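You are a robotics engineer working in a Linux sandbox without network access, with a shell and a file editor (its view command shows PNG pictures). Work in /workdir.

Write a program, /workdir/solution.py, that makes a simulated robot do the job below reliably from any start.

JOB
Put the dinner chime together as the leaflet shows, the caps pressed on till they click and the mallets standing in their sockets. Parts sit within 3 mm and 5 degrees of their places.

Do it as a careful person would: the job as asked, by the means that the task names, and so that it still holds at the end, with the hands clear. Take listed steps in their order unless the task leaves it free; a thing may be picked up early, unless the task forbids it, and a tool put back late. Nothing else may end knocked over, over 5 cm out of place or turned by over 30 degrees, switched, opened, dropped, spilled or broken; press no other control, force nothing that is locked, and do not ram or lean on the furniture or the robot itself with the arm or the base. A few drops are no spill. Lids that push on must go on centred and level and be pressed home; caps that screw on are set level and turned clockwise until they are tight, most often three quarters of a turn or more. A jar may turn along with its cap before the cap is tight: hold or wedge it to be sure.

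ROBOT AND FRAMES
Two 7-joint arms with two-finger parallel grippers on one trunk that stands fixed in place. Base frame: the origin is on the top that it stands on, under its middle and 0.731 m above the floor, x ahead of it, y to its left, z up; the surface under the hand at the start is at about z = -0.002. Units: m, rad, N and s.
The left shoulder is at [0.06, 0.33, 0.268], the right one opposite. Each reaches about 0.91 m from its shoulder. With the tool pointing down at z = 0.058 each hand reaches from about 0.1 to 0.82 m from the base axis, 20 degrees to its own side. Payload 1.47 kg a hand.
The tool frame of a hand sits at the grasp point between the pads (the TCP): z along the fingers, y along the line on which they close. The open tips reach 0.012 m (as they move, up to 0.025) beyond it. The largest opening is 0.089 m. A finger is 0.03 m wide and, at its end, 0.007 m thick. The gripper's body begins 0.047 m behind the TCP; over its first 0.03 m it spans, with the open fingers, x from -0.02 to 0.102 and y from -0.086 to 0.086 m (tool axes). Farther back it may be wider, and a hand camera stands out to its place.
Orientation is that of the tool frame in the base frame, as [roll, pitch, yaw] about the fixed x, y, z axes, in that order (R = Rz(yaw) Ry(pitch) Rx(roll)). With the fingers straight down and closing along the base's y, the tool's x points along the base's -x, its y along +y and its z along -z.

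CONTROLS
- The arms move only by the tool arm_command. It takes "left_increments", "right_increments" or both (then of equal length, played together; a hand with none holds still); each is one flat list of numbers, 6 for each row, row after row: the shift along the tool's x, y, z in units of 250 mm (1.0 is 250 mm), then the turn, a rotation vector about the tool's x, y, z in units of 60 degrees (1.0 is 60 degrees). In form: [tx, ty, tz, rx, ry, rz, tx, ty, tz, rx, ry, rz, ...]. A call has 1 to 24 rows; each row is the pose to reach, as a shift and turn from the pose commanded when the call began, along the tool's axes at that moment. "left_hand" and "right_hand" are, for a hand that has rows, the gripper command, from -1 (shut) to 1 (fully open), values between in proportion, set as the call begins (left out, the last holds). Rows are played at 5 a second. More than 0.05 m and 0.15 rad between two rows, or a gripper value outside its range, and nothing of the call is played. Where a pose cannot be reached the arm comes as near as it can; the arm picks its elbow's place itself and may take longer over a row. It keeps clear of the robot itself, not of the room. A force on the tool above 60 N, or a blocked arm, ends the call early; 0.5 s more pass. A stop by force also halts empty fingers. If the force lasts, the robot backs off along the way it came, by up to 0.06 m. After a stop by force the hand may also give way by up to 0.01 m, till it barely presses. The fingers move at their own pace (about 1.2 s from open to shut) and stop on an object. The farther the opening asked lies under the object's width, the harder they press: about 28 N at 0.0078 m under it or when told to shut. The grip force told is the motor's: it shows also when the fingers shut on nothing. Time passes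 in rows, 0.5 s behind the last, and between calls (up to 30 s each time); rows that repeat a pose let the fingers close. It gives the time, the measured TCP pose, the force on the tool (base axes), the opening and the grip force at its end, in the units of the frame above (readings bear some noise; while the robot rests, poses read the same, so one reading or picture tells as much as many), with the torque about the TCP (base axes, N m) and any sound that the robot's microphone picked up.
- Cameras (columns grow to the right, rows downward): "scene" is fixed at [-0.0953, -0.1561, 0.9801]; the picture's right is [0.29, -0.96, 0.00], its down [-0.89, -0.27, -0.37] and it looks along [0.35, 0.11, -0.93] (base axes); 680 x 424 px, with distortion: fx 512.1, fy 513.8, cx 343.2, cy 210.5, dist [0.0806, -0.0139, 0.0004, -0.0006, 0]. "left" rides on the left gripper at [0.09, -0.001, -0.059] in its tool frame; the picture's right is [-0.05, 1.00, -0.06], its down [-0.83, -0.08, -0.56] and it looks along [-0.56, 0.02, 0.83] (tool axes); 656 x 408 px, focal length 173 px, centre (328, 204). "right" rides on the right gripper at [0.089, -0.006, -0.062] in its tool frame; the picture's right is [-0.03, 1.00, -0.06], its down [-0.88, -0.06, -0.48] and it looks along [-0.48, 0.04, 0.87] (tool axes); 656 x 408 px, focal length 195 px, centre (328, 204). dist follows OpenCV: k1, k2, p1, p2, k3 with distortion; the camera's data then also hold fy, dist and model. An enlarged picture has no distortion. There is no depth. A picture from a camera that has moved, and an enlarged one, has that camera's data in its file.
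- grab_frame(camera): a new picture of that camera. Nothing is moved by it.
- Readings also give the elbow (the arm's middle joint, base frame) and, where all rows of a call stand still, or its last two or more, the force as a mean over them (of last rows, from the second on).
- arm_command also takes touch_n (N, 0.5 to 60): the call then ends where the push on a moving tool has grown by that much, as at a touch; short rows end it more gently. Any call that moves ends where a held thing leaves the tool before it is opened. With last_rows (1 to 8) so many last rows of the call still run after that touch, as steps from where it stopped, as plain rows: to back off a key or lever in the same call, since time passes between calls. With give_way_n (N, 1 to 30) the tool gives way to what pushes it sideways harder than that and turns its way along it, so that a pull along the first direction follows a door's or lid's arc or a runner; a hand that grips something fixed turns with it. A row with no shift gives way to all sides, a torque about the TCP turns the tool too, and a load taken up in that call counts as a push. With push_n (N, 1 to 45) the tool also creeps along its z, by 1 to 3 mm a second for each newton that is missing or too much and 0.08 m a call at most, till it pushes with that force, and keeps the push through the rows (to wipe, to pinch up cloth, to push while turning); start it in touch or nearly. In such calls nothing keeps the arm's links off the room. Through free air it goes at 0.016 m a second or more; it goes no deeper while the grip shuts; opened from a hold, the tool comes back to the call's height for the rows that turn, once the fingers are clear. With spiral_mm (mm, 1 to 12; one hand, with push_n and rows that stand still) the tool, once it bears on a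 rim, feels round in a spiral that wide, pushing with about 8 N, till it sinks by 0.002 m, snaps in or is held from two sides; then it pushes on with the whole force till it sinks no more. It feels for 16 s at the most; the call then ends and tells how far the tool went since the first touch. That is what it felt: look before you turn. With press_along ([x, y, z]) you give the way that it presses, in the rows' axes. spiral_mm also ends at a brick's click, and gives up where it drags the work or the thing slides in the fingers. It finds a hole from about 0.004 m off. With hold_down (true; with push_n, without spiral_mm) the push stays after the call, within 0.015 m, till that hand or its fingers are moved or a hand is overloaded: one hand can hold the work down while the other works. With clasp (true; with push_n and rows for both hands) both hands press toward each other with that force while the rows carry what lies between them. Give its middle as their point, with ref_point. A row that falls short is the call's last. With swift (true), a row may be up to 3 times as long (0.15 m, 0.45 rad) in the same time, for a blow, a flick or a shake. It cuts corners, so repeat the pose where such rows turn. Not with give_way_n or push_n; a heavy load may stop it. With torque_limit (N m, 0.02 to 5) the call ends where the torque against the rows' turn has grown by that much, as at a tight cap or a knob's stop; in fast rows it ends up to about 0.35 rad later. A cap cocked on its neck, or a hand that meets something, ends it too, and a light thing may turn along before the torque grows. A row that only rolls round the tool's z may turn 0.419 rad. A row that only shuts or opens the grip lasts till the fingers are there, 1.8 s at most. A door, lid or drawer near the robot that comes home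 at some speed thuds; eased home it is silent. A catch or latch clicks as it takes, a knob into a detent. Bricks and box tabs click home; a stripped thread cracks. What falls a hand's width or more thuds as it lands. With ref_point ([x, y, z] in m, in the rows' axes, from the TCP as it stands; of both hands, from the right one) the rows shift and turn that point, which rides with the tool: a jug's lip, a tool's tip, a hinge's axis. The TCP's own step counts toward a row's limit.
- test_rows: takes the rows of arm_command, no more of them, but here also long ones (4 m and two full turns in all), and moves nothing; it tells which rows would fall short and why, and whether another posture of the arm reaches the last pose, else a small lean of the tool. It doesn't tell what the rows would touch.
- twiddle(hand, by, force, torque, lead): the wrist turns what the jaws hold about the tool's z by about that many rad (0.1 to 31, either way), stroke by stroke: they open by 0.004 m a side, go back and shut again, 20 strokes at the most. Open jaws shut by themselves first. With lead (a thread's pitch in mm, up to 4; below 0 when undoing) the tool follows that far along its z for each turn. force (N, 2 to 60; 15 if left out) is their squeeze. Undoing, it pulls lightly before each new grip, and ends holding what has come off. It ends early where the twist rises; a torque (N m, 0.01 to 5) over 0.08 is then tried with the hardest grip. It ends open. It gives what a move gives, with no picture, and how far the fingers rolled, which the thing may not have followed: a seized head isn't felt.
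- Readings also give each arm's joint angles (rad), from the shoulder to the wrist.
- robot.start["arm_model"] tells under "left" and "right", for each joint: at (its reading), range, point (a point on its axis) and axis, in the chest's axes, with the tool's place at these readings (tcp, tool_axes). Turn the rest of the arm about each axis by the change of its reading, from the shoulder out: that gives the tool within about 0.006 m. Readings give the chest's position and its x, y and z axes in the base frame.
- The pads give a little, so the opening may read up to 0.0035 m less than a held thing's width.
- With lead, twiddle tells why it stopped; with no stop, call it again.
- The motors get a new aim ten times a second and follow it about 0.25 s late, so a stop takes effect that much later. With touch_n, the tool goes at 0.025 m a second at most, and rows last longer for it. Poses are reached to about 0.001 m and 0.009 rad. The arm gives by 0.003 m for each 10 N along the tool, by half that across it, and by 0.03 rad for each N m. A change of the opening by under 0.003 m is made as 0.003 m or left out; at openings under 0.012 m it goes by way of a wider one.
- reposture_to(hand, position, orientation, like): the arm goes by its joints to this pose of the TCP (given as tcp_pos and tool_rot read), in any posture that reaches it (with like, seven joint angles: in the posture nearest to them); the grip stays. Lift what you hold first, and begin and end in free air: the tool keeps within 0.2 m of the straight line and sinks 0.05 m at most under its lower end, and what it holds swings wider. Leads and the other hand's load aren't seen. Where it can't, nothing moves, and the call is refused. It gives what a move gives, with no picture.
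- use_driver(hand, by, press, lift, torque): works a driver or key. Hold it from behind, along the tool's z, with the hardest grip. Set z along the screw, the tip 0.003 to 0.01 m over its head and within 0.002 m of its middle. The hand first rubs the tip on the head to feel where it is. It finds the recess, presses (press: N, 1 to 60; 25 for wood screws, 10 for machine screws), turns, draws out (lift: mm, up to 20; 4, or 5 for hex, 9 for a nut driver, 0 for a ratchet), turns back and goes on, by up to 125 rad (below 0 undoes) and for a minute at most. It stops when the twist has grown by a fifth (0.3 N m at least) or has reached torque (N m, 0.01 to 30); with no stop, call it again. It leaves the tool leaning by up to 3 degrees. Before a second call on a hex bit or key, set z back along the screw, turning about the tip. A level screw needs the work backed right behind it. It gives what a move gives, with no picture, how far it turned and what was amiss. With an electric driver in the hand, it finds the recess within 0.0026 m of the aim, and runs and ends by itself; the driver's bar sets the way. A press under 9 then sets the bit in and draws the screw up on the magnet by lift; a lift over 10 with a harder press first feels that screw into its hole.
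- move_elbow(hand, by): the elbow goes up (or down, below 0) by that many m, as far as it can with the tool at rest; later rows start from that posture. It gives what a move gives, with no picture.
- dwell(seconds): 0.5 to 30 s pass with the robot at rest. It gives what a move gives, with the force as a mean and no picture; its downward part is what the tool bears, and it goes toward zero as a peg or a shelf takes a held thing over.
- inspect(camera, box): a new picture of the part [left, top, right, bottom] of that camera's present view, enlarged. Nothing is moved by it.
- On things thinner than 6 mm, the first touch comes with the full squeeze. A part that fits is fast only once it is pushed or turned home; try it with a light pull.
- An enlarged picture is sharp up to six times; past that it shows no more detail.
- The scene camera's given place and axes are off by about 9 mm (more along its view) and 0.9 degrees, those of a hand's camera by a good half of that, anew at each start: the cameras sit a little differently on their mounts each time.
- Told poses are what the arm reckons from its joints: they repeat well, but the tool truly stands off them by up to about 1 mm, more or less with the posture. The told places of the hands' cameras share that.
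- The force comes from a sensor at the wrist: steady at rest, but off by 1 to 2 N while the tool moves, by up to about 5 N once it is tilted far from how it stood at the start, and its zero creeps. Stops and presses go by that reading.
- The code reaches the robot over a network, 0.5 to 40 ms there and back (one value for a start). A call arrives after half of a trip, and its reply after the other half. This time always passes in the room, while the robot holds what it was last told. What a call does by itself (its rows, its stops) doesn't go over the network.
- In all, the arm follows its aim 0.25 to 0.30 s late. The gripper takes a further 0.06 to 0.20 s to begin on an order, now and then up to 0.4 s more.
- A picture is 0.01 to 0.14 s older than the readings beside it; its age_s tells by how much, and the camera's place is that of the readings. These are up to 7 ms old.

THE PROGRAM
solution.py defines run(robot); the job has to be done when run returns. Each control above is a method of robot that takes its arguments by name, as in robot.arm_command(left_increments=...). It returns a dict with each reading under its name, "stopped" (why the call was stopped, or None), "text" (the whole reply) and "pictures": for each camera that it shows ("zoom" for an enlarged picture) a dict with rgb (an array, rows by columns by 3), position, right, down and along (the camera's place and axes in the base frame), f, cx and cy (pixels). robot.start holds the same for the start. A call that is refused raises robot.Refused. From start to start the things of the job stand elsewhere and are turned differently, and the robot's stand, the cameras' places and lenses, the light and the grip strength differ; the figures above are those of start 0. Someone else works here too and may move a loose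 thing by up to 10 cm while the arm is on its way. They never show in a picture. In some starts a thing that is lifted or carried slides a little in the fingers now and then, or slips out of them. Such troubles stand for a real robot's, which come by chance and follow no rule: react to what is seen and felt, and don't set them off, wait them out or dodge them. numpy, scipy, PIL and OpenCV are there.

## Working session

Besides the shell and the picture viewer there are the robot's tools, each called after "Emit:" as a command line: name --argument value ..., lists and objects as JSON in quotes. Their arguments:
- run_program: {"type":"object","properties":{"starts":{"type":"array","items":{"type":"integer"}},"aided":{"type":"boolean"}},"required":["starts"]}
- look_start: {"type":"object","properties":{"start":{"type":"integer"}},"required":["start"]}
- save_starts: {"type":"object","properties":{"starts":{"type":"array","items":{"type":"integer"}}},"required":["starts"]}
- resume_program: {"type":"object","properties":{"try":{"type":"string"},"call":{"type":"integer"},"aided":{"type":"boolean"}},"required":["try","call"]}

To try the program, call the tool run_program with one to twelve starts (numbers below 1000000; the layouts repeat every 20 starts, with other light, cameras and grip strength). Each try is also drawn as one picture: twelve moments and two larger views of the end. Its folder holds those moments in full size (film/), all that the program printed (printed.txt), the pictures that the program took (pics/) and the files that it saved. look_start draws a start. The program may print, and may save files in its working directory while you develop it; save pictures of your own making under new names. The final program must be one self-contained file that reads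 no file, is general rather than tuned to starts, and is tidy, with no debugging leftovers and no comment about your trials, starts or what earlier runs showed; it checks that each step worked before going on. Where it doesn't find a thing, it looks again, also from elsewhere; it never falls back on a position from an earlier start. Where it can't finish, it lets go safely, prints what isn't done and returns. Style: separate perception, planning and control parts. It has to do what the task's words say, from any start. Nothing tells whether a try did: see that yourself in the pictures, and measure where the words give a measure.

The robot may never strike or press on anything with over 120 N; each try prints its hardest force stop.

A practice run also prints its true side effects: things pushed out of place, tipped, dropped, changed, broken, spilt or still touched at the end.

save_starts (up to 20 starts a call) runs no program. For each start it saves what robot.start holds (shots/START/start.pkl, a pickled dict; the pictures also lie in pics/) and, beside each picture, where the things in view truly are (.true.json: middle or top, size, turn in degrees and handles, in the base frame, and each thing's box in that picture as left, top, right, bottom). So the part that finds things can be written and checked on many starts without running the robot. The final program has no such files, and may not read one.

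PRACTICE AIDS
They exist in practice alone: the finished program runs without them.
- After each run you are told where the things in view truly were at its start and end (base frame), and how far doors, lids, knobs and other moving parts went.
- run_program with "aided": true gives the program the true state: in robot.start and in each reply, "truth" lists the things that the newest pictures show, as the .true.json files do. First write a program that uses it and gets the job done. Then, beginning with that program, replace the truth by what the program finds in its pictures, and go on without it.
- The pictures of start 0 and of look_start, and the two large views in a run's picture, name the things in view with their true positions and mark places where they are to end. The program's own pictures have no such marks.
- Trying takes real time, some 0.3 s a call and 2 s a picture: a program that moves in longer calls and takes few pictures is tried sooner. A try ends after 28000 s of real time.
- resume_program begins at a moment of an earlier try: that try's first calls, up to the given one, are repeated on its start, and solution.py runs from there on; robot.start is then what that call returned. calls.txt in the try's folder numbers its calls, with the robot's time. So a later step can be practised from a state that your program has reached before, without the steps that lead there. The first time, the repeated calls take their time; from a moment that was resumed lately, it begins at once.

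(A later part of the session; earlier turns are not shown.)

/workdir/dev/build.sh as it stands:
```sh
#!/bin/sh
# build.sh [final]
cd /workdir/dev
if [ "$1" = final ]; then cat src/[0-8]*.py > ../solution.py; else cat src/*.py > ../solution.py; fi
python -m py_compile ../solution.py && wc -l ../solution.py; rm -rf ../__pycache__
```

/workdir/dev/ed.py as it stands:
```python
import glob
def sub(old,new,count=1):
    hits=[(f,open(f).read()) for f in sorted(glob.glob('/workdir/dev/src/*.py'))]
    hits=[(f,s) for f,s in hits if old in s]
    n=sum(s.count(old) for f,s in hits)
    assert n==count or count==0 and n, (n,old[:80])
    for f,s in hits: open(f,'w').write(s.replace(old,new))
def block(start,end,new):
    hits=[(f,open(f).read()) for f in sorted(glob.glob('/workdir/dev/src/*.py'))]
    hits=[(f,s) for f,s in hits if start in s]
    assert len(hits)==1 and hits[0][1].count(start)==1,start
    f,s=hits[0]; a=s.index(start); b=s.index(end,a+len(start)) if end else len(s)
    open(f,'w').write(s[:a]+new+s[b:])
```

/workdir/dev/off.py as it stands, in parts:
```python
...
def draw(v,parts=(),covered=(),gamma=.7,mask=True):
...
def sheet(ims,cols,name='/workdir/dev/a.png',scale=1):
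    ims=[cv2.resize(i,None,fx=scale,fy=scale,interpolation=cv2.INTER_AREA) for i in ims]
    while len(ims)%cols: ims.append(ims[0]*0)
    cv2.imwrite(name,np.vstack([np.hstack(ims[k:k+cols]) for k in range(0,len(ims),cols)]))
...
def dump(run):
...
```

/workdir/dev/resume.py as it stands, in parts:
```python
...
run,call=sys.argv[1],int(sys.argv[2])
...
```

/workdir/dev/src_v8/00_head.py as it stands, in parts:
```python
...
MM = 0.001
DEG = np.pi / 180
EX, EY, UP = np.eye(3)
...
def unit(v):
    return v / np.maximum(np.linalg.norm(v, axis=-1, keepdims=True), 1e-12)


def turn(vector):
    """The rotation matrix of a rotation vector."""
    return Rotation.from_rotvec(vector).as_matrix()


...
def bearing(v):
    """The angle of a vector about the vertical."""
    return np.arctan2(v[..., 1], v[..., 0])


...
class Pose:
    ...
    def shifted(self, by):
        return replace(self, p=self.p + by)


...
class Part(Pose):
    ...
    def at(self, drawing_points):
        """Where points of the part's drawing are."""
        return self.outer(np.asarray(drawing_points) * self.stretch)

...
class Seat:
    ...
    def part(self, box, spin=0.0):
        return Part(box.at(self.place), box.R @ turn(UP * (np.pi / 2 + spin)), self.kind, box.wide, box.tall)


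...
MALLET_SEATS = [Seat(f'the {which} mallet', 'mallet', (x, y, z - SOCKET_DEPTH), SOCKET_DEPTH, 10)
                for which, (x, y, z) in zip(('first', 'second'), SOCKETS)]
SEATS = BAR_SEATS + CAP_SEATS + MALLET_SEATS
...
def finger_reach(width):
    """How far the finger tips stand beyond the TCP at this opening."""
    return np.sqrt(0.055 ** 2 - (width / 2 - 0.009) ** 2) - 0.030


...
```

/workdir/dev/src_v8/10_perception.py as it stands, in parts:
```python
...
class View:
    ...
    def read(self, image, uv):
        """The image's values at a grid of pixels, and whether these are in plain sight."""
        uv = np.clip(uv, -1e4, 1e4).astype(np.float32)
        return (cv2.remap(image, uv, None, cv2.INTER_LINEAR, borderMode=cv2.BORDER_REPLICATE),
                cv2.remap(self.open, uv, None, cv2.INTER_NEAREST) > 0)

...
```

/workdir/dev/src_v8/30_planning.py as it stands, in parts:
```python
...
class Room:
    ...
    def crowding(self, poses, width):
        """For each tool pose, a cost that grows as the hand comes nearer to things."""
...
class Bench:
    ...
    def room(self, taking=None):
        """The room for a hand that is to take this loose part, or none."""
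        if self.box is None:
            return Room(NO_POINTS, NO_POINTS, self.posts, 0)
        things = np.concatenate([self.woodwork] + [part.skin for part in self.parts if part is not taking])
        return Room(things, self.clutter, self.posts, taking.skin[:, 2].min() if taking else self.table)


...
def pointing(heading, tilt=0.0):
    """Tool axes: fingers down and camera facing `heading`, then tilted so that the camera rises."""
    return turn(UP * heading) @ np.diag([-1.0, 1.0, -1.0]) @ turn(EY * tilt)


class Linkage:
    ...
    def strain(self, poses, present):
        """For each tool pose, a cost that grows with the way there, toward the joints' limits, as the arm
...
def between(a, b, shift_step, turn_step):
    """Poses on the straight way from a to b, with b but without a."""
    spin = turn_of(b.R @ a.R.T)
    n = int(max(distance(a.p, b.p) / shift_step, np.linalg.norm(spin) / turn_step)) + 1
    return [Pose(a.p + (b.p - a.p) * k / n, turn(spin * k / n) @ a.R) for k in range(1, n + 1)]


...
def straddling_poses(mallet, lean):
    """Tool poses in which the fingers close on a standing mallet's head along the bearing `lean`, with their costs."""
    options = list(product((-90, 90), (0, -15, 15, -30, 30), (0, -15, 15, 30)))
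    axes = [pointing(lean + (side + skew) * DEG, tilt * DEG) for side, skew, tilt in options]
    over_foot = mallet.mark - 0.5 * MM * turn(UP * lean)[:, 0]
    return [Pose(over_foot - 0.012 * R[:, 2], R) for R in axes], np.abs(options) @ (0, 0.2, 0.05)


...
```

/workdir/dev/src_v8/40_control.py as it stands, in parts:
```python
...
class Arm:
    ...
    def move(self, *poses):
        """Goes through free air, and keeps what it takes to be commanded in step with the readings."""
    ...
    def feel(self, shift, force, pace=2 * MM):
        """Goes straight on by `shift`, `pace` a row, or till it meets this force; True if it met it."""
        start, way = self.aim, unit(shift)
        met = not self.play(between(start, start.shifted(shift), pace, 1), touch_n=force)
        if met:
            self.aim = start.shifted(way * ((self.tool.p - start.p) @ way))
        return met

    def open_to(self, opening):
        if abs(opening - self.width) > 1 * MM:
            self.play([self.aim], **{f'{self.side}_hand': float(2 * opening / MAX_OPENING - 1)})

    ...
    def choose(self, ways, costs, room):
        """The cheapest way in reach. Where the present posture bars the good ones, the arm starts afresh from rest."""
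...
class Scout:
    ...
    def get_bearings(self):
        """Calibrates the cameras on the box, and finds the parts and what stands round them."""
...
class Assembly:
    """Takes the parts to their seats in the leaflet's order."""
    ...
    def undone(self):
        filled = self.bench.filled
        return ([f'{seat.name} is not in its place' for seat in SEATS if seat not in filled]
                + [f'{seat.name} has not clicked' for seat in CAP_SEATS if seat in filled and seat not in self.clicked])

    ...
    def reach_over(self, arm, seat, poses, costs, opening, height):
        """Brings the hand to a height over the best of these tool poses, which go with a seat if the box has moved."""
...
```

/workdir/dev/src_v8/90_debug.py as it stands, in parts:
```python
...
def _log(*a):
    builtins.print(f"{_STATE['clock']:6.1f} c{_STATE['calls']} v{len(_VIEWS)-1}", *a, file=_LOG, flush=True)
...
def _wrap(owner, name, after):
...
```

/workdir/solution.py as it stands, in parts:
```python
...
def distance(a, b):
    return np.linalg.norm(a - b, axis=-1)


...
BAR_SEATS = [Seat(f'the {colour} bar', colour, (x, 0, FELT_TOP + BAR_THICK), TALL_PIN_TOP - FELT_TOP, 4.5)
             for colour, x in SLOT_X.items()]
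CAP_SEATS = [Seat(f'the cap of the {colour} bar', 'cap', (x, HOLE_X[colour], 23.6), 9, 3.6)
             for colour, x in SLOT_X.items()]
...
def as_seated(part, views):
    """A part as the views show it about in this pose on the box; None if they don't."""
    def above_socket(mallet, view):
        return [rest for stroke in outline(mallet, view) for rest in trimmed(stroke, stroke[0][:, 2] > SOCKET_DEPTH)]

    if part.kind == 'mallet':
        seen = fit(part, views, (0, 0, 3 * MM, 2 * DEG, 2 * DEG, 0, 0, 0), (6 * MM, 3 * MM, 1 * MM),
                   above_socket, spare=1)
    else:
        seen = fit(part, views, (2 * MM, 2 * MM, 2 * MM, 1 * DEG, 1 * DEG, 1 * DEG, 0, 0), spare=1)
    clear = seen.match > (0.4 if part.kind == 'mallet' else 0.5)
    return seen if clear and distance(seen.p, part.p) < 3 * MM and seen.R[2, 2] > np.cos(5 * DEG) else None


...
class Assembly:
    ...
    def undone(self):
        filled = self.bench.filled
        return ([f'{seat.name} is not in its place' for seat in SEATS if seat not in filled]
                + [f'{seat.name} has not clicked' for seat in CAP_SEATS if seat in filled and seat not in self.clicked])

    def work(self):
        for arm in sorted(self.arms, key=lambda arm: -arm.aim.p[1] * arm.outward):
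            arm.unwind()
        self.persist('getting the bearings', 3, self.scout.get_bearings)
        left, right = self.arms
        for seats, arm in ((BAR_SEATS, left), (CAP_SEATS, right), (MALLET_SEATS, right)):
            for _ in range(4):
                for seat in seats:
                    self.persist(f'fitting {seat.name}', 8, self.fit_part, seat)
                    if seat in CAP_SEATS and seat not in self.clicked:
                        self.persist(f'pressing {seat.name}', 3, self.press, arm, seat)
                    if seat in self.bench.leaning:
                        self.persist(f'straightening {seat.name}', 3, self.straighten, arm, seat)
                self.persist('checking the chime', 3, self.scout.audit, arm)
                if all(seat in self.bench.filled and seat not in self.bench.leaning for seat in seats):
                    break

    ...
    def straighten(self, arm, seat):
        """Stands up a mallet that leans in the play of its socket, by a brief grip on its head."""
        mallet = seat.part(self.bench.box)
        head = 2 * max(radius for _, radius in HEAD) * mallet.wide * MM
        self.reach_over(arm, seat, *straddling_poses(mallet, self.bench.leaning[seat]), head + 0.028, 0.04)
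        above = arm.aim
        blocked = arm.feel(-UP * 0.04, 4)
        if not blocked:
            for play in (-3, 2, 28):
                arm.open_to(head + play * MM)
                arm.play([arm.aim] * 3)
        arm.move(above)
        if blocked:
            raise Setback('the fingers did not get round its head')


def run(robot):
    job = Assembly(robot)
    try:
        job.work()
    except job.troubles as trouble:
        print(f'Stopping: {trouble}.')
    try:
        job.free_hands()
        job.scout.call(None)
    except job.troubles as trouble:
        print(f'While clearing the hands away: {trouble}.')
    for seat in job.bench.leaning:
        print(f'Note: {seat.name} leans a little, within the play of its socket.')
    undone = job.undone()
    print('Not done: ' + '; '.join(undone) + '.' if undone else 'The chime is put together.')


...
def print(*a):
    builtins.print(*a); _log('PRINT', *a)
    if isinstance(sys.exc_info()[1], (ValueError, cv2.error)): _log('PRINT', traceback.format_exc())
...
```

Emit:
resume_program --try "054_start301" --call 558 --aided true

```text
start 301: the program ran to its end; ended at 935 s after 42 calls; force stops 0; side effects: none; picture: runs/058_start301/film.png
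truly, at the start (base frame, m): chime box middle [0.258, 0.034, 0.036], turned -173.0 degrees; red spot tone bar middle [0.367, 0.414, 0.016], turned -92.0 degrees; yellow spot tone bar middle [0.384, 0.304, 0.016], turned -87.0 degrees; green spot tone bar middle [0.373, 0.348, 0.016], turned -88.0 degrees; blue spot tone bar middle [0.391, 0.238, 0.016], turned -102.0 degrees; chime mallet middle [0.388, -0.276, 0.018], turned -90.0 degrees; chime mallet middle [0.388, -0.33, 0.018], turned -90.0 degrees; bar cap middle [0.207, -0.282, 0.006], turned -120.0 degrees; bar cap middle [0.278, -0.142, 0.006], turned -109.0 degrees; bar cap middle [0.341, -0.162, 0.006], turned 74.0 degrees; bar cap middle [0.454, -0.237, 0.012], turned 97.0 degrees; mallet tray middle [0.396, -0.277, 0.008], turned -91.0 degrees; leaflet middle [0.65, 0.017, 0.149], turned -91.0 degrees; bar tray middle [0.382, 0.33, 0.005], turned -87.0 degrees; yellow t-shirt middle [0.516, -0.538, 0.036], its own corners (two of the hem, then the upper outer ends) [[0.515, -0.454, 0.004], [0.521, -0.531, 0.004], [0.41, -0.586, 0.003], [0.601, -0.483, 0.003]], the middle of its top edge [0.488, -0.626, 0.007], 21% lying open; clothes basket middle [0.507, -0.534, 0.039], turned 178.0 degrees
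truly, at the end (base frame, m): chime box middle [0.259, 0.034, 0.036], turned -173.0 degrees; red spot tone bar middle [0.347, 0.045, 0.056], turned -172.0 degrees; yellow spot tone bar middle [0.296, 0.039, 0.056], turned -173.0 degrees; green spot tone bar middle [0.246, 0.032, 0.056], turned -173.0 degrees; blue spot tone bar middle [0.194, 0.025, 0.056], turned -173.0 degrees; chime mallet middle [0.158, 0.041, 0.101], turned 94.0 degrees; chime mallet middle [0.167, -0.037, 0.101], turned 14.0 degrees; bar cap middle [0.199, -0.011, 0.071], turned 138.0 degrees; bar cap middle [0.25, -0.009, 0.071], turned -72.0 degrees; bar cap middle [0.302, -0.007, 0.071], turned 131.0 degrees; bar cap middle [0.354, -0.006, 0.071], turned 134.0 degrees; bar tray middle [0.382, 0.33, 0.005], turned -87.0 degrees; mallet tray middle [0.396, -0.276, 0.008], turned -91.0 degrees; yellow t-shirt middle [0.516, -0.538, 0.036], its own corners (two of the hem, then the upper outer ends) [[0.515, -0.454, 0.004], [0.521, -0.531, 0.004], [0.41, -0.586, 0.003], [0.601, -0.483, 0.003]], the middle of its top edge [0.488, -0.626, 0.007], 21% lying open; clothes basket middle [0.507, -0.534, 0.039], turned 178.0 degrees
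The chime is put together.
clock 935 calls 549 views 15 cpu 2
```

```bash
cd /workdir/dev && grep "LEAN\|GO\|sits.*mallet\|choose" ../runs/058_start301/log.txt | cut -c1-190; cat > t84.py <<'EOF'
from off import *
d,cams,V=dump(sys.argv[1]); ks=list(map(int,sys.argv[2:]))
sheet([draw(V[k],[s.part(V[k].box) for s in MALLET_SEATS],mask=False) for k in ks],2,scale=.8)
EOF
python t84.py 058_start301 4 6 8 10
```

```text
   0.0 c509 v-1  choose right cost1.5 rank0 [333.5 -38.7 292.8] h0 tilt14 roll0 top293 q[ 0.2 -0.1  0.5  2.   0.2  1.5 -2.5]
 889.5 c515 v2  sits True mallet m0.81 at[168.3 -38.   15.1] err[0.1 0.  1.3] tilt1.8/2 tall1.091/1.094 off [-0.   0.   1.8]
 889.5 c515 v2  sits True mallet m0.93 at[158.2  40.3  15.4] err[ 0.5 -0.5  1.7] tilt0.2/0 tall1.091/1.094 off [ 0.  -0.   2.2]
 889.5 c515 v2 GO the first mallet
 889.5 c516 v2  choose right cost4.0 rank0 [168.  -38.4 186.8] h138 tilt0 roll0 top293 q[ 0.3 -0.1  0.4  2.   0.2  1.5 -2.5]
 907.1 c524 v4 LEAN down m0.78 head(tool) [-1.2 -4.8 -0.5] upright at [-0.2 -0.1 11.4] w52.2 F [-0.1 -1.  -0.2] true [ 0.1 -2.2 -0.4] 2
 909.3 c526 v5 LEAN -3 at once m0.82 head(tool) [-2.3  0.  -0.1] upright at [-0.2 -0.1 11.4] w23.3 F [-0.1 -0.9  0.1] true [-0.   0.6 -0.4] 0
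 910.9 c528 v6 LEAN -3 later m0.81 head(tool) [-2.3  0.  -0.1] upright at [-0.2 -0.1 11.4] w23.3 F [ 0.1 -1.2  0.2] true [-0.   0.6 -0.4] 0
 912.1 c530 v7 LEAN 2 at once m0.82 head(tool) [-5.3  0.7 -0.3] upright at [-0.2 -0.1 11.4] w25.9 F [-0.1 -1.1 -0.1] true [-1.5  0.6 -0.4] 1
 913.7 c532 v8 LEAN 2 later m0.81 head(tool) [-5.4  0.7 -0.2] upright at [-0.2 -0.1 11.4] w25.9 F [-0.2 -1.2  0.1] true [-1.5  0.6 -0.4] 1
 915.5 c534 v9 LEAN 28 at once m0.82 head(tool) [-4.3  0.6 -0.7] upright at [-0.2 -0.1 11.4] w52.2 F [ 0.1 -1.3  0.1] true [-1.5  0.6 -0.4] 1
 917.1 c536 v10 LEAN 28 later m0.82 head(tool) [-4.4  0.6 -0.7] upright at [-0.2 -0.1 11.4] w52.2 F [-0.2 -1.2  0.3] true [-1.5  0.6 -0.4] 1
 918.5 c538 v11 LEAN up m0.79 head(tool) [-5.6  0.6  0.7] upright at [-0.5 -0.3 51.9] w52.2 F [ 0.  -0.9 -0.3] true [-1.5  0.6 -0.4] 1
 918.5 c539 v11  choose right cost3.1 rank0 [156.   15.2 292.8] h-120 tilt14 roll0 top293 q[-0.1 -1.2  0.9  2.5  0.9  1.6  1.1]
 928.0 c546 v14  sits True mallet m0.88 at[168.3 -37.3  14.4] err[-0.3  0.6  0.7] tilt1.2/1 tall1.091/1.094 off [-0.  -0.   1.2]
 928.0 c546 v14  sits True mallet m0.76 at[158.2  41.   15.1] err[ 0.4 -0.1  1.4] tilt0.2/0 tall1.091/1.094 off [-0.  -0.   1.8]
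```

View /workdir/dev/a.png

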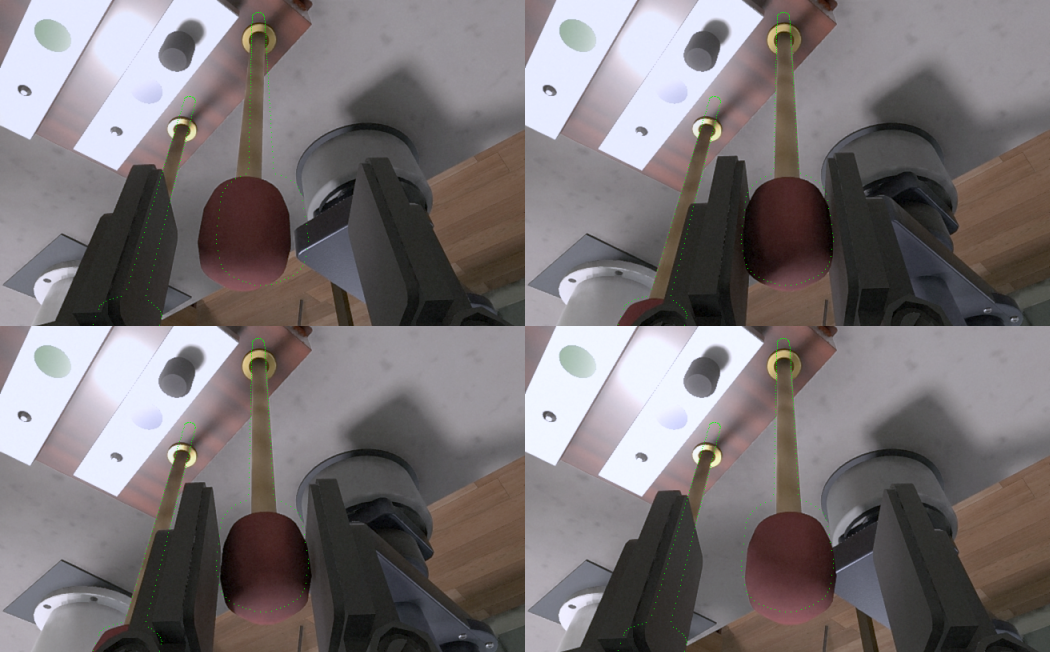

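```bash
cd /workdir/dev && cat > x3.py <<'EOF'

_VARIANTS = {'clamp': (-3, 2, 28), 'fence': (1, 28), 'steps': (14, 10.5, 7, 4, 1, 28)}
def _tip(self, arm, seat, lean):
    mallet = seat.part(self.bench.box); head = 24 * mallet.wide * MM
    poses, costs = straddling_poses(mallet, lean); room = self.bench.room()
    costs = costs + room.crowding(poses, head + 0.028) + arm.linkage.strain(poses, arm.joints)
    k, way = arm.choose([[p.shifted(UP * 0.04), p] for p in poses], costs, room)
    arm.move(*way); arm.open_to(head + 0.028); above = arm.aim
    side = poses[k].R[:, 1] * np.sign(poses[k].R[:, 1] @ turn(UP * lean)[:, 0])
    a, b = poses[k].shifted(side * 0.009), poses[k].shifted(side * 0.0185)
    arm.move(poses[k], poses[k], poses[k], a, *between(a, b, 2 * MM, 1), b, b, poses[k], poses[k], above)
def _straighten(self, arm, seat, plays):
    mallet = seat.part(self.bench.box); head = 24 * mallet.wide * MM
    self.reach_over(arm, seat, *straddling_poses(mallet, self.bench.leaning[seat]), head + 0.028, 0.04)
    above = arm.aim
    arm.move(above.shifted(-UP * 0.04))
    for play in plays:
        arm.open_to(head + play * MM)
        if play < 3: arm.play([arm.aim] * 3)
    arm.move(above)
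_SEEN = []
_wrap(globals(), 'as_seated', lambda r, p, *a: p.kind == 'mallet' and _SEEN.append(r))
def _work(self):
    self.scout.get_bearings(); arm = self.arms[1]; rng = np.random.default_rng(1)
    def state(): return {s: r and (round(float(np.degrees(np.arccos(min(1, r.R[2, 2])))), 1), round(float(np.degrees(bearing(r.R[:, 2]))))) for s, r in zip(MALLET_SEATS, _SEEN[-2:])}
    def audit():
        self.bench.filled = list(SEATS); self.scout.audit(arm); self.bench.filled = list(SEATS)
    audit()
    for k in range(_ROUNDS):
        name = list(_VARIANTS)[k % len(_VARIANTS)]
        for seat in MALLET_SEATS:
            if seat not in self.bench.leaning: _tip(self, arm, seat, rng.uniform(-np.pi, np.pi))
        audit(); before, todo = state(), list(self.bench.leaning)
        for seat in todo: _straighten(self, arm, seat, _VARIANTS[name])
        audit()
        for seat in MALLET_SEATS: _log('RESULT', name if seat in todo else 'untipped', seat.name, before[seat], state()[seat])
_ROUNDS = 18
Assembly.work = _work
EOF
python resume.py 055_start301 507 x3.py >/dev/null
```

```text
(no output)
```

Emit:
resume_program --try "054_start301" --call 558 --aided true

```text
start 301: the program ran to its end; ended at 1895 s after 711 calls; force stops 0; side effects: none; picture: runs/059_start301/film.png
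truly, at the start (base frame, m): chime box middle [0.258, 0.034, 0.036], turned -173.0 degrees; red spot tone bar middle [0.367, 0.414, 0.016], turned -92.0 degrees; yellow spot tone bar middle [0.384, 0.304, 0.016], turned -87.0 degrees; green spot tone bar middle [0.373, 0.348, 0.016], turned -88.0 degrees; blue spot tone bar middle [0.391, 0.238, 0.016], turned -102.0 degrees; chime mallet middle [0.388, -0.276, 0.018], turned -90.0 degrees; chime mallet middle [0.388, -0.33, 0.018], turned -90.0 degrees; bar cap middle [0.207, -0.282, 0.006], turned -120.0 degrees; bar cap middle [0.278, -0.142, 0.006], turned -109.0 degrees; bar cap middle [0.341, -0.162, 0.006], turned 74.0 degrees; bar cap middle [0.454, -0.237, 0.012], turned 97.0 degrees; mallet tray middle [0.396, -0.277, 0.008], turned -91.0 degrees; leaflet middle [0.65, 0.017, 0.149], turned -91.0 degrees; bar tray middle [0.382, 0.33, 0.005], turned -87.0 degrees; yellow t-shirt middle [0.516, -0.538, 0.036], its own corners (two of the hem, then the upper outer ends) [[0.515, -0.454, 0.004], [0.521, -0.531, 0.004], [0.41, -0.586, 0.003], [0.601, -0.483, 0.003]], the middle of its top edge [0.488, -0.626, 0.007], 21% lying open; clothes basket middle [0.507, -0.534, 0.039], turned 178.0 degrees
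truly, at the end (base frame, m): chime box middle [0.259, 0.034, 0.036], turned -173.0 degrees; red spot tone bar middle [0.347, 0.045, 0.056], turned -172.0 degrees; yellow spot tone bar middle [0.296, 0.039, 0.056], turned -173.0 degrees; green spot tone bar middle [0.246, 0.032, 0.056], turned -173.0 degrees; blue spot tone bar middle [0.194, 0.025, 0.056], turned -173.0 degrees; chime mallet middle [0.158, 0.04, 0.101], turned 101.0 degrees; chime mallet middle [0.168, -0.037, 0.101], turned 12.0 degrees; bar cap middle [0.199, -0.011, 0.071], turned 138.0 degrees; bar cap middle [0.25, -0.009, 0.071], turned -72.0 degrees; bar cap middle [0.302, -0.007, 0.071], turned 131.0 degrees; bar cap middle [0.354, -0.006, 0.071], turned 134.0 degrees; bar tray middle [0.382, 0.33, 0.005], turned -87.0 degrees; mallet tray middle [0.396, -0.276, 0.008], turned -91.0 degrees; yellow t-shirt middle [0.516, -0.538, 0.036], its own corners (two of the hem, then the upper outer ends) [[0.515, -0.454, 0.004], [0.521, -0.531, 0.004], [0.41, -0.586, 0.003], [0.601, -0.483, 0.003]], the middle of its top edge [0.488, -0.626, 0.007], 21% lying open; clothes basket middle [0.507, -0.534, 0.039], turned 178.0 degrees
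The chime is put together.
clock 1895 calls 1218 views 144 cpu 38
```

```bash
cd /workdir/runs && grep RESULT $(ls -d 0*_start301 | tail -1)/log.txt | sed 's/.*RESULT //' | sort -s -k1,1
```

```text
clamp the first mallet (1.7, 44) (2.2, -31)
clamp the second mallet (1.5, 5) (1.5, 71)
clamp the first mallet (2.4, -52) (1.6, -132)
clamp the second mallet (2.1, -103) (0.8, 158)
clamp the first mallet (1.8, 85) (0.2, -52)
clamp the second mallet (1.7, 161) (1.4, 70)
clamp the first mallet (2.1, -56) (0.1, 68)
clamp the second mallet (2.0, -163) (0.2, 14)
clamp the second mallet (1.6, 128) (1.9, -142)
clamp the first mallet (2.2, 24) (0.3, -143)
fence the first mallet (2.1, -31) (1.8, 42)
fence the second mallet (1.6, 72) (2.0, 167)
fence the first mallet (1.7, -129) (1.6, -88)
fence the second mallet (1.5, 169) (0.1, -9)
fence the first mallet (1.6, -59) (0.0, 168)
fence the second mallet (2.3, -50) (1.7, -149)
fence the first mallet (2.0, 161) (0.3, 69)
fence the second mallet (1.4, 82) (1.9, -98)
fence the first mallet (1.5, -82) (1.5, -31)
fence the second mallet (1.9, -136) (1.0, -49)
fence the first mallet (2.3, -45) (1.9, -80)
fence the second mallet (1.9, -74) (1.8, -75)
steps the first mallet (1.9, 42) (2.3, -49)
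steps the second mallet (2.0, 168) (2.2, -101)
steps the first mallet (1.7, -90) (1.8, 87)
steps the second mallet (2.3, -120) (0.1, 130)
steps the first mallet (2.0, 117) (0.3, -105)
steps the second mallet (1.6, -154) (0.4, -32)
steps the second mallet (2.0, -95) (1.2, 87)
steps the first mallet (1.5, -32) (2.0, 23)
steps the second mallet (2.5, -39) (0.3, 56)
steps the first mallet (2.0, -78) (0.1, 139)
steps the second mallet (2.1, -62) (0.5, -69)
untipped the first mallet (0.4, -155) (0.0, -77)
untipped the first mallet (0.0, -157) (0.0, 24)
untipped the second mallet (0.1, 8) (0.0, 22)
```

```bash
cd /workdir/dev && python - <<'EOF'
s=open('x3.py').read()
s=s.replace("_VARIANTS = {'clamp': (-3, 2, 28), 'fence': (1, 28), 'steps': (14, 10.5, 7, 4, 1, 28)}","_VARIANTS = {'drag0': 0.0, 'drag1': 1.0}")
a,b=s.index('def _straighten'),s.index('_SEEN = []')
s=s[:a]+'''def _straighten(self, arm, seat, more):
    seen, mallet = dict(zip(MALLET_SEATS, _SEEN[-2:]))[seat], seat.part(self.bench.box)
    lean = (seen.at((0, 0, 160)) - mallet.at((0, 0, 160))) * (1, 1, 0)
    top = mallet.at((0, 0, 160)) + lean + UP * (finger_reach(0) + 2 * MM)
    self.reach_over(arm, seat, [Pose(top, pointing(heading * DEG)) for heading in range(0, 360, 15)], 0, 0, 0.014)
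    above = arm.aim
    if arm.feel(-UP * 0.022, 3, 1 * MM):
        start = arm.aim; p0 = arm.tool.p
        upright = start.shifted(-lean - more * MM * unit(lean))
        arm.play(between(start, upright, 1 * MM, 1)); _log('DRAGGED', lean * 1000, (arm.tool.p - p0) * 1000, arm.force)
        arm.play(between(upright, upright.shifted(UP * 5 * MM), 0.5 * MM, 1))
    arm.move(arm.aim.shifted(UP * 0.014))
'''+s[b:]
s=s.replace('_ROUNDS = 18','_ROUNDS = 14')
open('x4.py','w').write(s)
EOF
python resume.py 055_start301 507 x4.py >/dev/null
```

```text
(no output)
```

Emit:
resume_program --try "054_start301" --call 558 --aided true

```text
start 301: the program ran to its end; ended at 1749 s after 507 calls; force stops 0; side effects: none; picture: runs/060_start301/film.png
truly, at the start (base frame, m): chime box middle [0.258, 0.034, 0.036], turned -173.0 degrees; red spot tone bar middle [0.367, 0.414, 0.016], turned -92.0 degrees; yellow spot tone bar middle [0.384, 0.304, 0.016], turned -87.0 degrees; green spot tone bar middle [0.373, 0.348, 0.016], turned -88.0 degrees; blue spot tone bar middle [0.391, 0.238, 0.016], turned -102.0 degrees; chime mallet middle [0.388, -0.276, 0.018], turned -90.0 degrees; chime mallet middle [0.388, -0.33, 0.018], turned -90.0 degrees; bar cap middle [0.207, -0.282, 0.006], turned -120.0 degrees; bar cap middle [0.278, -0.142, 0.006], turned -109.0 degrees; bar cap middle [0.341, -0.162, 0.006], turned 74.0 degrees; bar cap middle [0.454, -0.237, 0.012], turned 97.0 degrees; mallet tray middle [0.396, -0.277, 0.008], turned -91.0 degrees; leaflet middle [0.65, 0.017, 0.149], turned -91.0 degrees; bar tray middle [0.382, 0.33, 0.005], turned -87.0 degrees; yellow t-shirt middle [0.516, -0.538, 0.036], its own corners (two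 of the hem, then the upper outer ends) [[0.515, -0.454, 0.004], [0.521, -0.531, 0.004], [0.41, -0.586, 0.003], [0.601, -0.483, 0.003]], the middle of its top edge [0.488, -0.626, 0.007], 21% lying open; clothes basket middle [0.507, -0.534, 0.039], turned 178.0 degrees
truly, at the end (base frame, m): chime box middle [0.259, 0.034, 0.036], turned -173.0 degrees; red spot tone bar middle [0.347, 0.045, 0.056], turned -172.0 degrees; yellow spot tone bar middle [0.296, 0.039, 0.056], turned -173.0 degrees; green spot tone bar middle [0.246, 0.032, 0.056], turned -173.0 degrees; blue spot tone bar middle [0.194, 0.025, 0.056], turned -173.0 degrees; chime mallet middle [0.157, 0.038, 0.101], turned 89.0 degrees; chime mallet middle [0.167, -0.039, 0.101], turned 18.0 degrees; bar cap middle [0.199, -0.011, 0.071], turned 138.0 degrees; bar cap middle [0.25, -0.009, 0.071], turned -72.0 degrees; bar cap middle [0.302, -0.007, 0.071], turned 131.0 degrees; bar cap middle [0.354, -0.006, 0.071], turned 134.0 degrees; bar tray middle [0.382, 0.33, 0.005], turned -87.0 degrees; mallet tray middle [0.396, -0.276, 0.008], turned -91.0 degrees; yellow t-shirt middle [0.516, -0.538, 0.036], its own corners (two of the hem, then the upper outer ends) [[0.515, -0.454, 0.004], [0.521, -0.531, 0.004], [0.41, -0.586, 0.003], [0.601, -0.483, 0.003]], the middle of its top edge [0.488, -0.626, 0.007], 21% lying open; clothes basket middle [0.507, -0.534, 0.039], turned 178.0 degrees
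Note: the second mallet leans a little, within the play of its socket.
The chime is put together.
clock 1749 calls 1014 views 113 cpu 32
```

```bash
cd /workdir/runs && L=$(ls -d 0*_start301 | tail -1)/log.txt; grep RESULT $L | sed 's/.*RESULT //' | sort -s -k1,1; grep "DRAGGED\|feel" $L | head -12 | cut -c1-120
```

```text
drag0 the first mallet (1.7, 43) (1.9, 71)
drag0 the second mallet (1.6, 3) (2.1, -11)
drag0 the first mallet (1.5, -152) (2.1, -155)
drag0 the second mallet (2.3, 130) (0.5, 55)
drag0 the first mallet (1.7, 25) (0.1, -30)
drag0 the second mallet (1.8, 150) (0.2, -2)
drag0 the first mallet (2.1, -63) (0.1, 93)
drag0 the second mallet (2.3, 157) (2.4, 141)
drag0 the first mallet (2.4, -34) (0.1, 83)
drag0 the second mallet (2.0, 91) (0.1, 30)
drag0 the second mallet (1.6, -86) (0.1, 47)
drag0 the first mallet (1.5, -16) (1.9, -34)
drag0 the second mallet (2.1, -114) (0.2, 62)
drag1 the first mallet (1.9, 71) (1.5, -157)
drag1 the first mallet (2.1, -155) (1.7, 25)
drag1 the second mallet (1.4, -146) (0.6, 119)
drag1 the first mallet (1.7, -39) (2.1, -61)
drag1 the second mallet (1.5, -24) (1.2, 177)
drag1 the first mallet (2.3, -13) (2.4, -35)
drag1 the second mallet (2.4, 141) (0.1, 7)
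drag1 the first mallet (1.5, -151) (0.3, -88)
drag1 the second mallet (1.7, 92) (1.4, -127)
drag1 the first mallet (2.2, 95) (0.2, -78)
drag1 the second mallet (1.5, -77) (0.3, -100)
drag1 the first mallet (1.9, -35) (1.3, -149)
drag1 the second mallet (1.9, -47) (2.0, -100)
untipped the second mallet None None
untipped the first mallet (0.2, 69) (0.2, -93)
 920.7 c533 v6   feel True of-22.0 z212.4 w0.0 F[ 0.  -0.8  0.5]
 922.8 c534 v6 DRAGGED [3.9 3.6 0. ] [-4.1 -3.9  0.2] [ 0.1 -0.7 -0.2]
 936.7 c541 v7   feel True of-22.0 z212.5 w0.0 F[ 0.1 -0.8  0.1]
 938.8 c542 v7 DRAGGED [5.1 0.2 0. ] [-5.5 -0.7  0.2] [-0.1 -0.8  0. ]
 968.8 c563 v14   feel True of-22.0 z212.6 w0.0 F[-0.3 -1.2  0.3]
 971.2 c564 v14 DRAGGED [1.9 5.6 0. ] [-2.8 -7.1 -0.4] [-0.2 -0.3  0.3]
1014.7 c591 v21   feel True of-22.0 z212.5 w0.0 F[ 0.2 -0.5  0.8]
1016.7 c592 v21 DRAGGED [-4.2 -2.2  0. ] [ 3.6  1.7 -0.3] [-0.3 -1.1  0.1]
1029.7 c599 v22   feel True of-22.0 z212.6 w0.0 F[ 0.  -0.8  0.2]
1032.2 c600 v22 DRAGGED [-4.5  5.4  0. ] [ 4.6 -5.6  0. ] [ 0.2 -0.5  0.2]
1074.4 c627 v29   feel True of-22.0 z212.4 w0.0 F[ 0.  -0.5  0.5]
1077.0 c628 v29 DRAGGED [-5.7 -2.6  0. ] [6.2 2.1 0. ] [-0.3 -1.   0.5]
```

```bash
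cd /workdir/dev && grep "sits False" ../runs/060_start301/log.txt ../runs/059_start301/log.txt | cut -c1-210; grep -h "sits True mallet" ../runs/060_start301/log.txt ../runs/059_start301/log.txt | sed 's/.*mallet m\([0-9.]*\).*tilt\([0-9./]*\).*/\1 \2/' | sort | head -12 | tr '\n' ';'
python - <<'EOF'
s=open('x4.py').read()
s=s.replace("        start = arm.aim; p0","        arm.play([arm.aim.shifted(-UP * 2 * MM)])\n        start = arm.aim; p0").replace("'drag1': 1.0","'drag1': 0.6").replace('_ROUNDS = 14','_ROUNDS = 16')
open('x4.py','w').write(s)
EOF
python resume.py 055_start301 507 x4.py >/dev/null
```

```text
../runs/060_start301/log.txt: 957.9 c558 v13  sits False mallet m0.84 at[158.   40.5  16.5] err[0.1 0.  2.8] tilt2.1/2 tall1.091/1.094 off [-0.   0.   3.2]
../runs/060_start301/log.txt: 982.8 c573 v17  sits False mallet m0.86 at[158.3  40.5  16.3] err[0.2 0.  2.6] tilt2.0/2 tall1.091/1.094 off [-0. -0.  3.]
0.73 2.3/3;0.74 1.4/1;0.75 0.5/1;0.75 1.7/2;0.75 1.8/2;0.75 1.9/2;0.76 1.6/2;0.77 0.1/0;0.77 1.7/2;0.78 1.5/2;0.78 1.9/2;0.78 2.3/2;
```

Emit:
resume_program --try "054_start301" --call 558 --aided true

```text
start 301: the program ran to its end; ended at 1908 s after 612 calls; force stops 0; side effects: none; picture: runs/061_start301/film.png
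truly, at the start (base frame, m): chime box middle [0.258, 0.034, 0.036], turned -173.0 degrees; red spot tone bar middle [0.367, 0.414, 0.016], turned -92.0 degrees; yellow spot tone bar middle [0.384, 0.304, 0.016], turned -87.0 degrees; green spot tone bar middle [0.373, 0.348, 0.016], turned -88.0 degrees; blue spot tone bar middle [0.391, 0.238, 0.016], turned -102.0 degrees; chime mallet middle [0.388, -0.276, 0.018], turned -90.0 degrees; chime mallet middle [0.388, -0.33, 0.018], turned -90.0 degrees; bar cap middle [0.207, -0.282, 0.006], turned -120.0 degrees; bar cap middle [0.278, -0.142, 0.006], turned -109.0 degrees; bar cap middle [0.341, -0.162, 0.006], turned 74.0 degrees; bar cap middle [0.454, -0.237, 0.012], turned 97.0 degrees; mallet tray middle [0.396, -0.277, 0.008], turned -91.0 degrees; leaflet middle [0.65, 0.017, 0.149], turned -91.0 degrees; bar tray middle [0.382, 0.33, 0.005], turned -87.0 degrees; yellow t-shirt middle [0.516, -0.538, 0.036], its own corners (two of the hem, then the upper outer ends) [[0.515, -0.454, 0.004], [0.521, -0.531, 0.004], [0.41, -0.586, 0.003], [0.601, -0.483, 0.003]], the middle of its top edge [0.488, -0.626, 0.007], 21% lying open; clothes basket middle [0.507, -0.534, 0.039], turned 178.0 degrees
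truly, at the end (base frame, m): chime box middle [0.259, 0.034, 0.036], turned -173.0 degrees; red spot tone bar middle [0.347, 0.045, 0.056], turned -172.0 degrees; yellow spot tone bar middle [0.296, 0.039, 0.056], turned -173.0 degrees; green spot tone bar middle [0.246, 0.032, 0.056], turned -173.0 degrees; blue spot tone bar middle [0.194, 0.025, 0.056], turned -173.0 degrees; chime mallet middle [0.159, 0.039, 0.101], turned 93.0 degrees; chime mallet middle [0.168, -0.041, 0.101], turned 16.0 degrees; bar cap middle [0.199, -0.011, 0.071], turned 138.0 degrees; bar cap middle [0.25, -0.009, 0.071], turned -72.0 degrees; bar cap middle [0.302, -0.007, 0.071], turned 131.0 degrees; bar cap middle [0.354, -0.006, 0.071], turned 134.0 degrees; bar tray middle [0.382, 0.33, 0.005], turned -87.0 degrees; mallet tray middle [0.396, -0.276, 0.008], turned -91.0 degrees; yellow t-shirt middle [0.516, -0.538, 0.036], its own corners (two of the hem, then the upper outer ends) [[0.515, -0.454, 0.004], [0.521, -0.531, 0.004], [0.41, -0.586, 0.003], [0.601, -0.483, 0.003]], the middle of its top edge [0.488, -0.626, 0.007], 21% lying open; clothes basket middle [0.507, -0.534, 0.039], turned 178.0 degrees
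Note: the first mallet leans a little, within the play of its socket.
Note: the second mallet leans a little, within the play of its socket.
The chime is put together.
clock 1908 calls 1119 views 131 cpu 37
```

```bash
cd /workdir/runs && L=$(ls -d 0*_start301 | tail -1)/log.txt; echo $L; grep RESULT $L | sed 's/.*RESULT //' | sort -s -k1,1; grep "DRAGGED" $L | head -8 | cut -c1-120
```

```text
061_start301/log.txt
drag0 the first mallet (1.7, 44) (2.3, 34)
drag0 the second mallet (1.5, 5) (0.7, 82)
drag0 the first mallet (1.4, -176) (1.5, -175)
drag0 the second mallet (2.2, 150) (0.1, -7)
drag0 the first mallet (2.0, -159) (0.2, -19)
drag0 the second mallet (2.0, -142) (0.1, 29)
drag0 the first mallet (1.8, -108) (0.2, 35)
drag0 the second mallet (2.1, -12) (0.2, 102)
drag0 the first mallet (2.3, 25) (0.1, -124)
drag0 the second mallet (1.7, -28) (1.7, -99)
drag0 the first mallet (2.1, 9) (2.0, 48)
drag0 the second mallet (2.1, -100) (2.0, -74)
drag0 the first mallet (1.8, 91) (2.2, 138)
drag0 the second mallet (2.0, -71) (2.0, -98)
drag0 the first mallet (2.0, -112) (1.8, -141)
drag0 the second mallet (2.2, -118) (0.2, 100)
drag1 the first mallet (2.2, 31) (1.5, -174)
drag1 the second mallet (1.9, 141) (2.2, 149)
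drag1 the first mallet (1.5, -174) (0.1, 3)
drag1 the second mallet (1.8, -147) (1.9, -142)
drag1 the first mallet (1.9, 102) (1.8, -108)
drag1 the second mallet (1.8, -33) (2.2, -13)
drag1 the first mallet (1.6, 129) (0.2, -20)
drag1 the second mallet (2.5, -32) (0.3, 162)
drag1 the first mallet (1.9, 74) (0.1, 25)
drag1 the second mallet (1.7, -100) (0.1, 36)
drag1 the first mallet (2.1, 48) (0.0, -85)
drag1 the second mallet (1.9, -70) (1.7, -64)
drag1 the first mallet (2.2, 137) (0.1, -17)
drag1 the second mallet (1.9, -98) (2.2, -118)
drag1 the first mallet (1.8, -140) (2.1, -94)
drag1 the second mallet (2.1, 1) (1.5, -44)
 924.6 c535 v6 DRAGGED [3.8 3.6 0. ] [-4.2 -3.8 -0.2] [ 0.1 -0.6  3.7]
 941.5 c544 v7 DRAGGED [4.5 0.6 0. ] [-4.3 -0.7 -0.1] [-0.1 -0.9  3.7]
 987.0 c572 v14 DRAGGED [5.8 3.6 0. ] [-6.1 -3.3  0. ] [ 0.8 -0.8  3.8]
1003.5 c581 v15 DRAGGED [-4.7  3.3  0. ] [ 4.9 -3.7  0. ] [ 0.  -1.2  3.6]
1036.5 c604 v22 DRAGGED [-4.3 -0.3  0. ] [3.9 0.1 0. ] [ 0.  -0.4  3.8]
1054.4 c613 v23 DRAGGED [-6.   4.3 -0. ] [ 5.1 -4.2 -0.4] [-0.3 -0.4  3.8]
1100.3 c642 v30 DRAGGED [-4.5 -0.5  0. ] [ 5.2  0.3 -0.1] [-0.1 -0.6  4.4]
1118.1 c651 v31 DRAGGED [-4.8 -2.6  0. ] [ 4.9  3.  -0.1] [ 0.  -0.4  4.8]
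```

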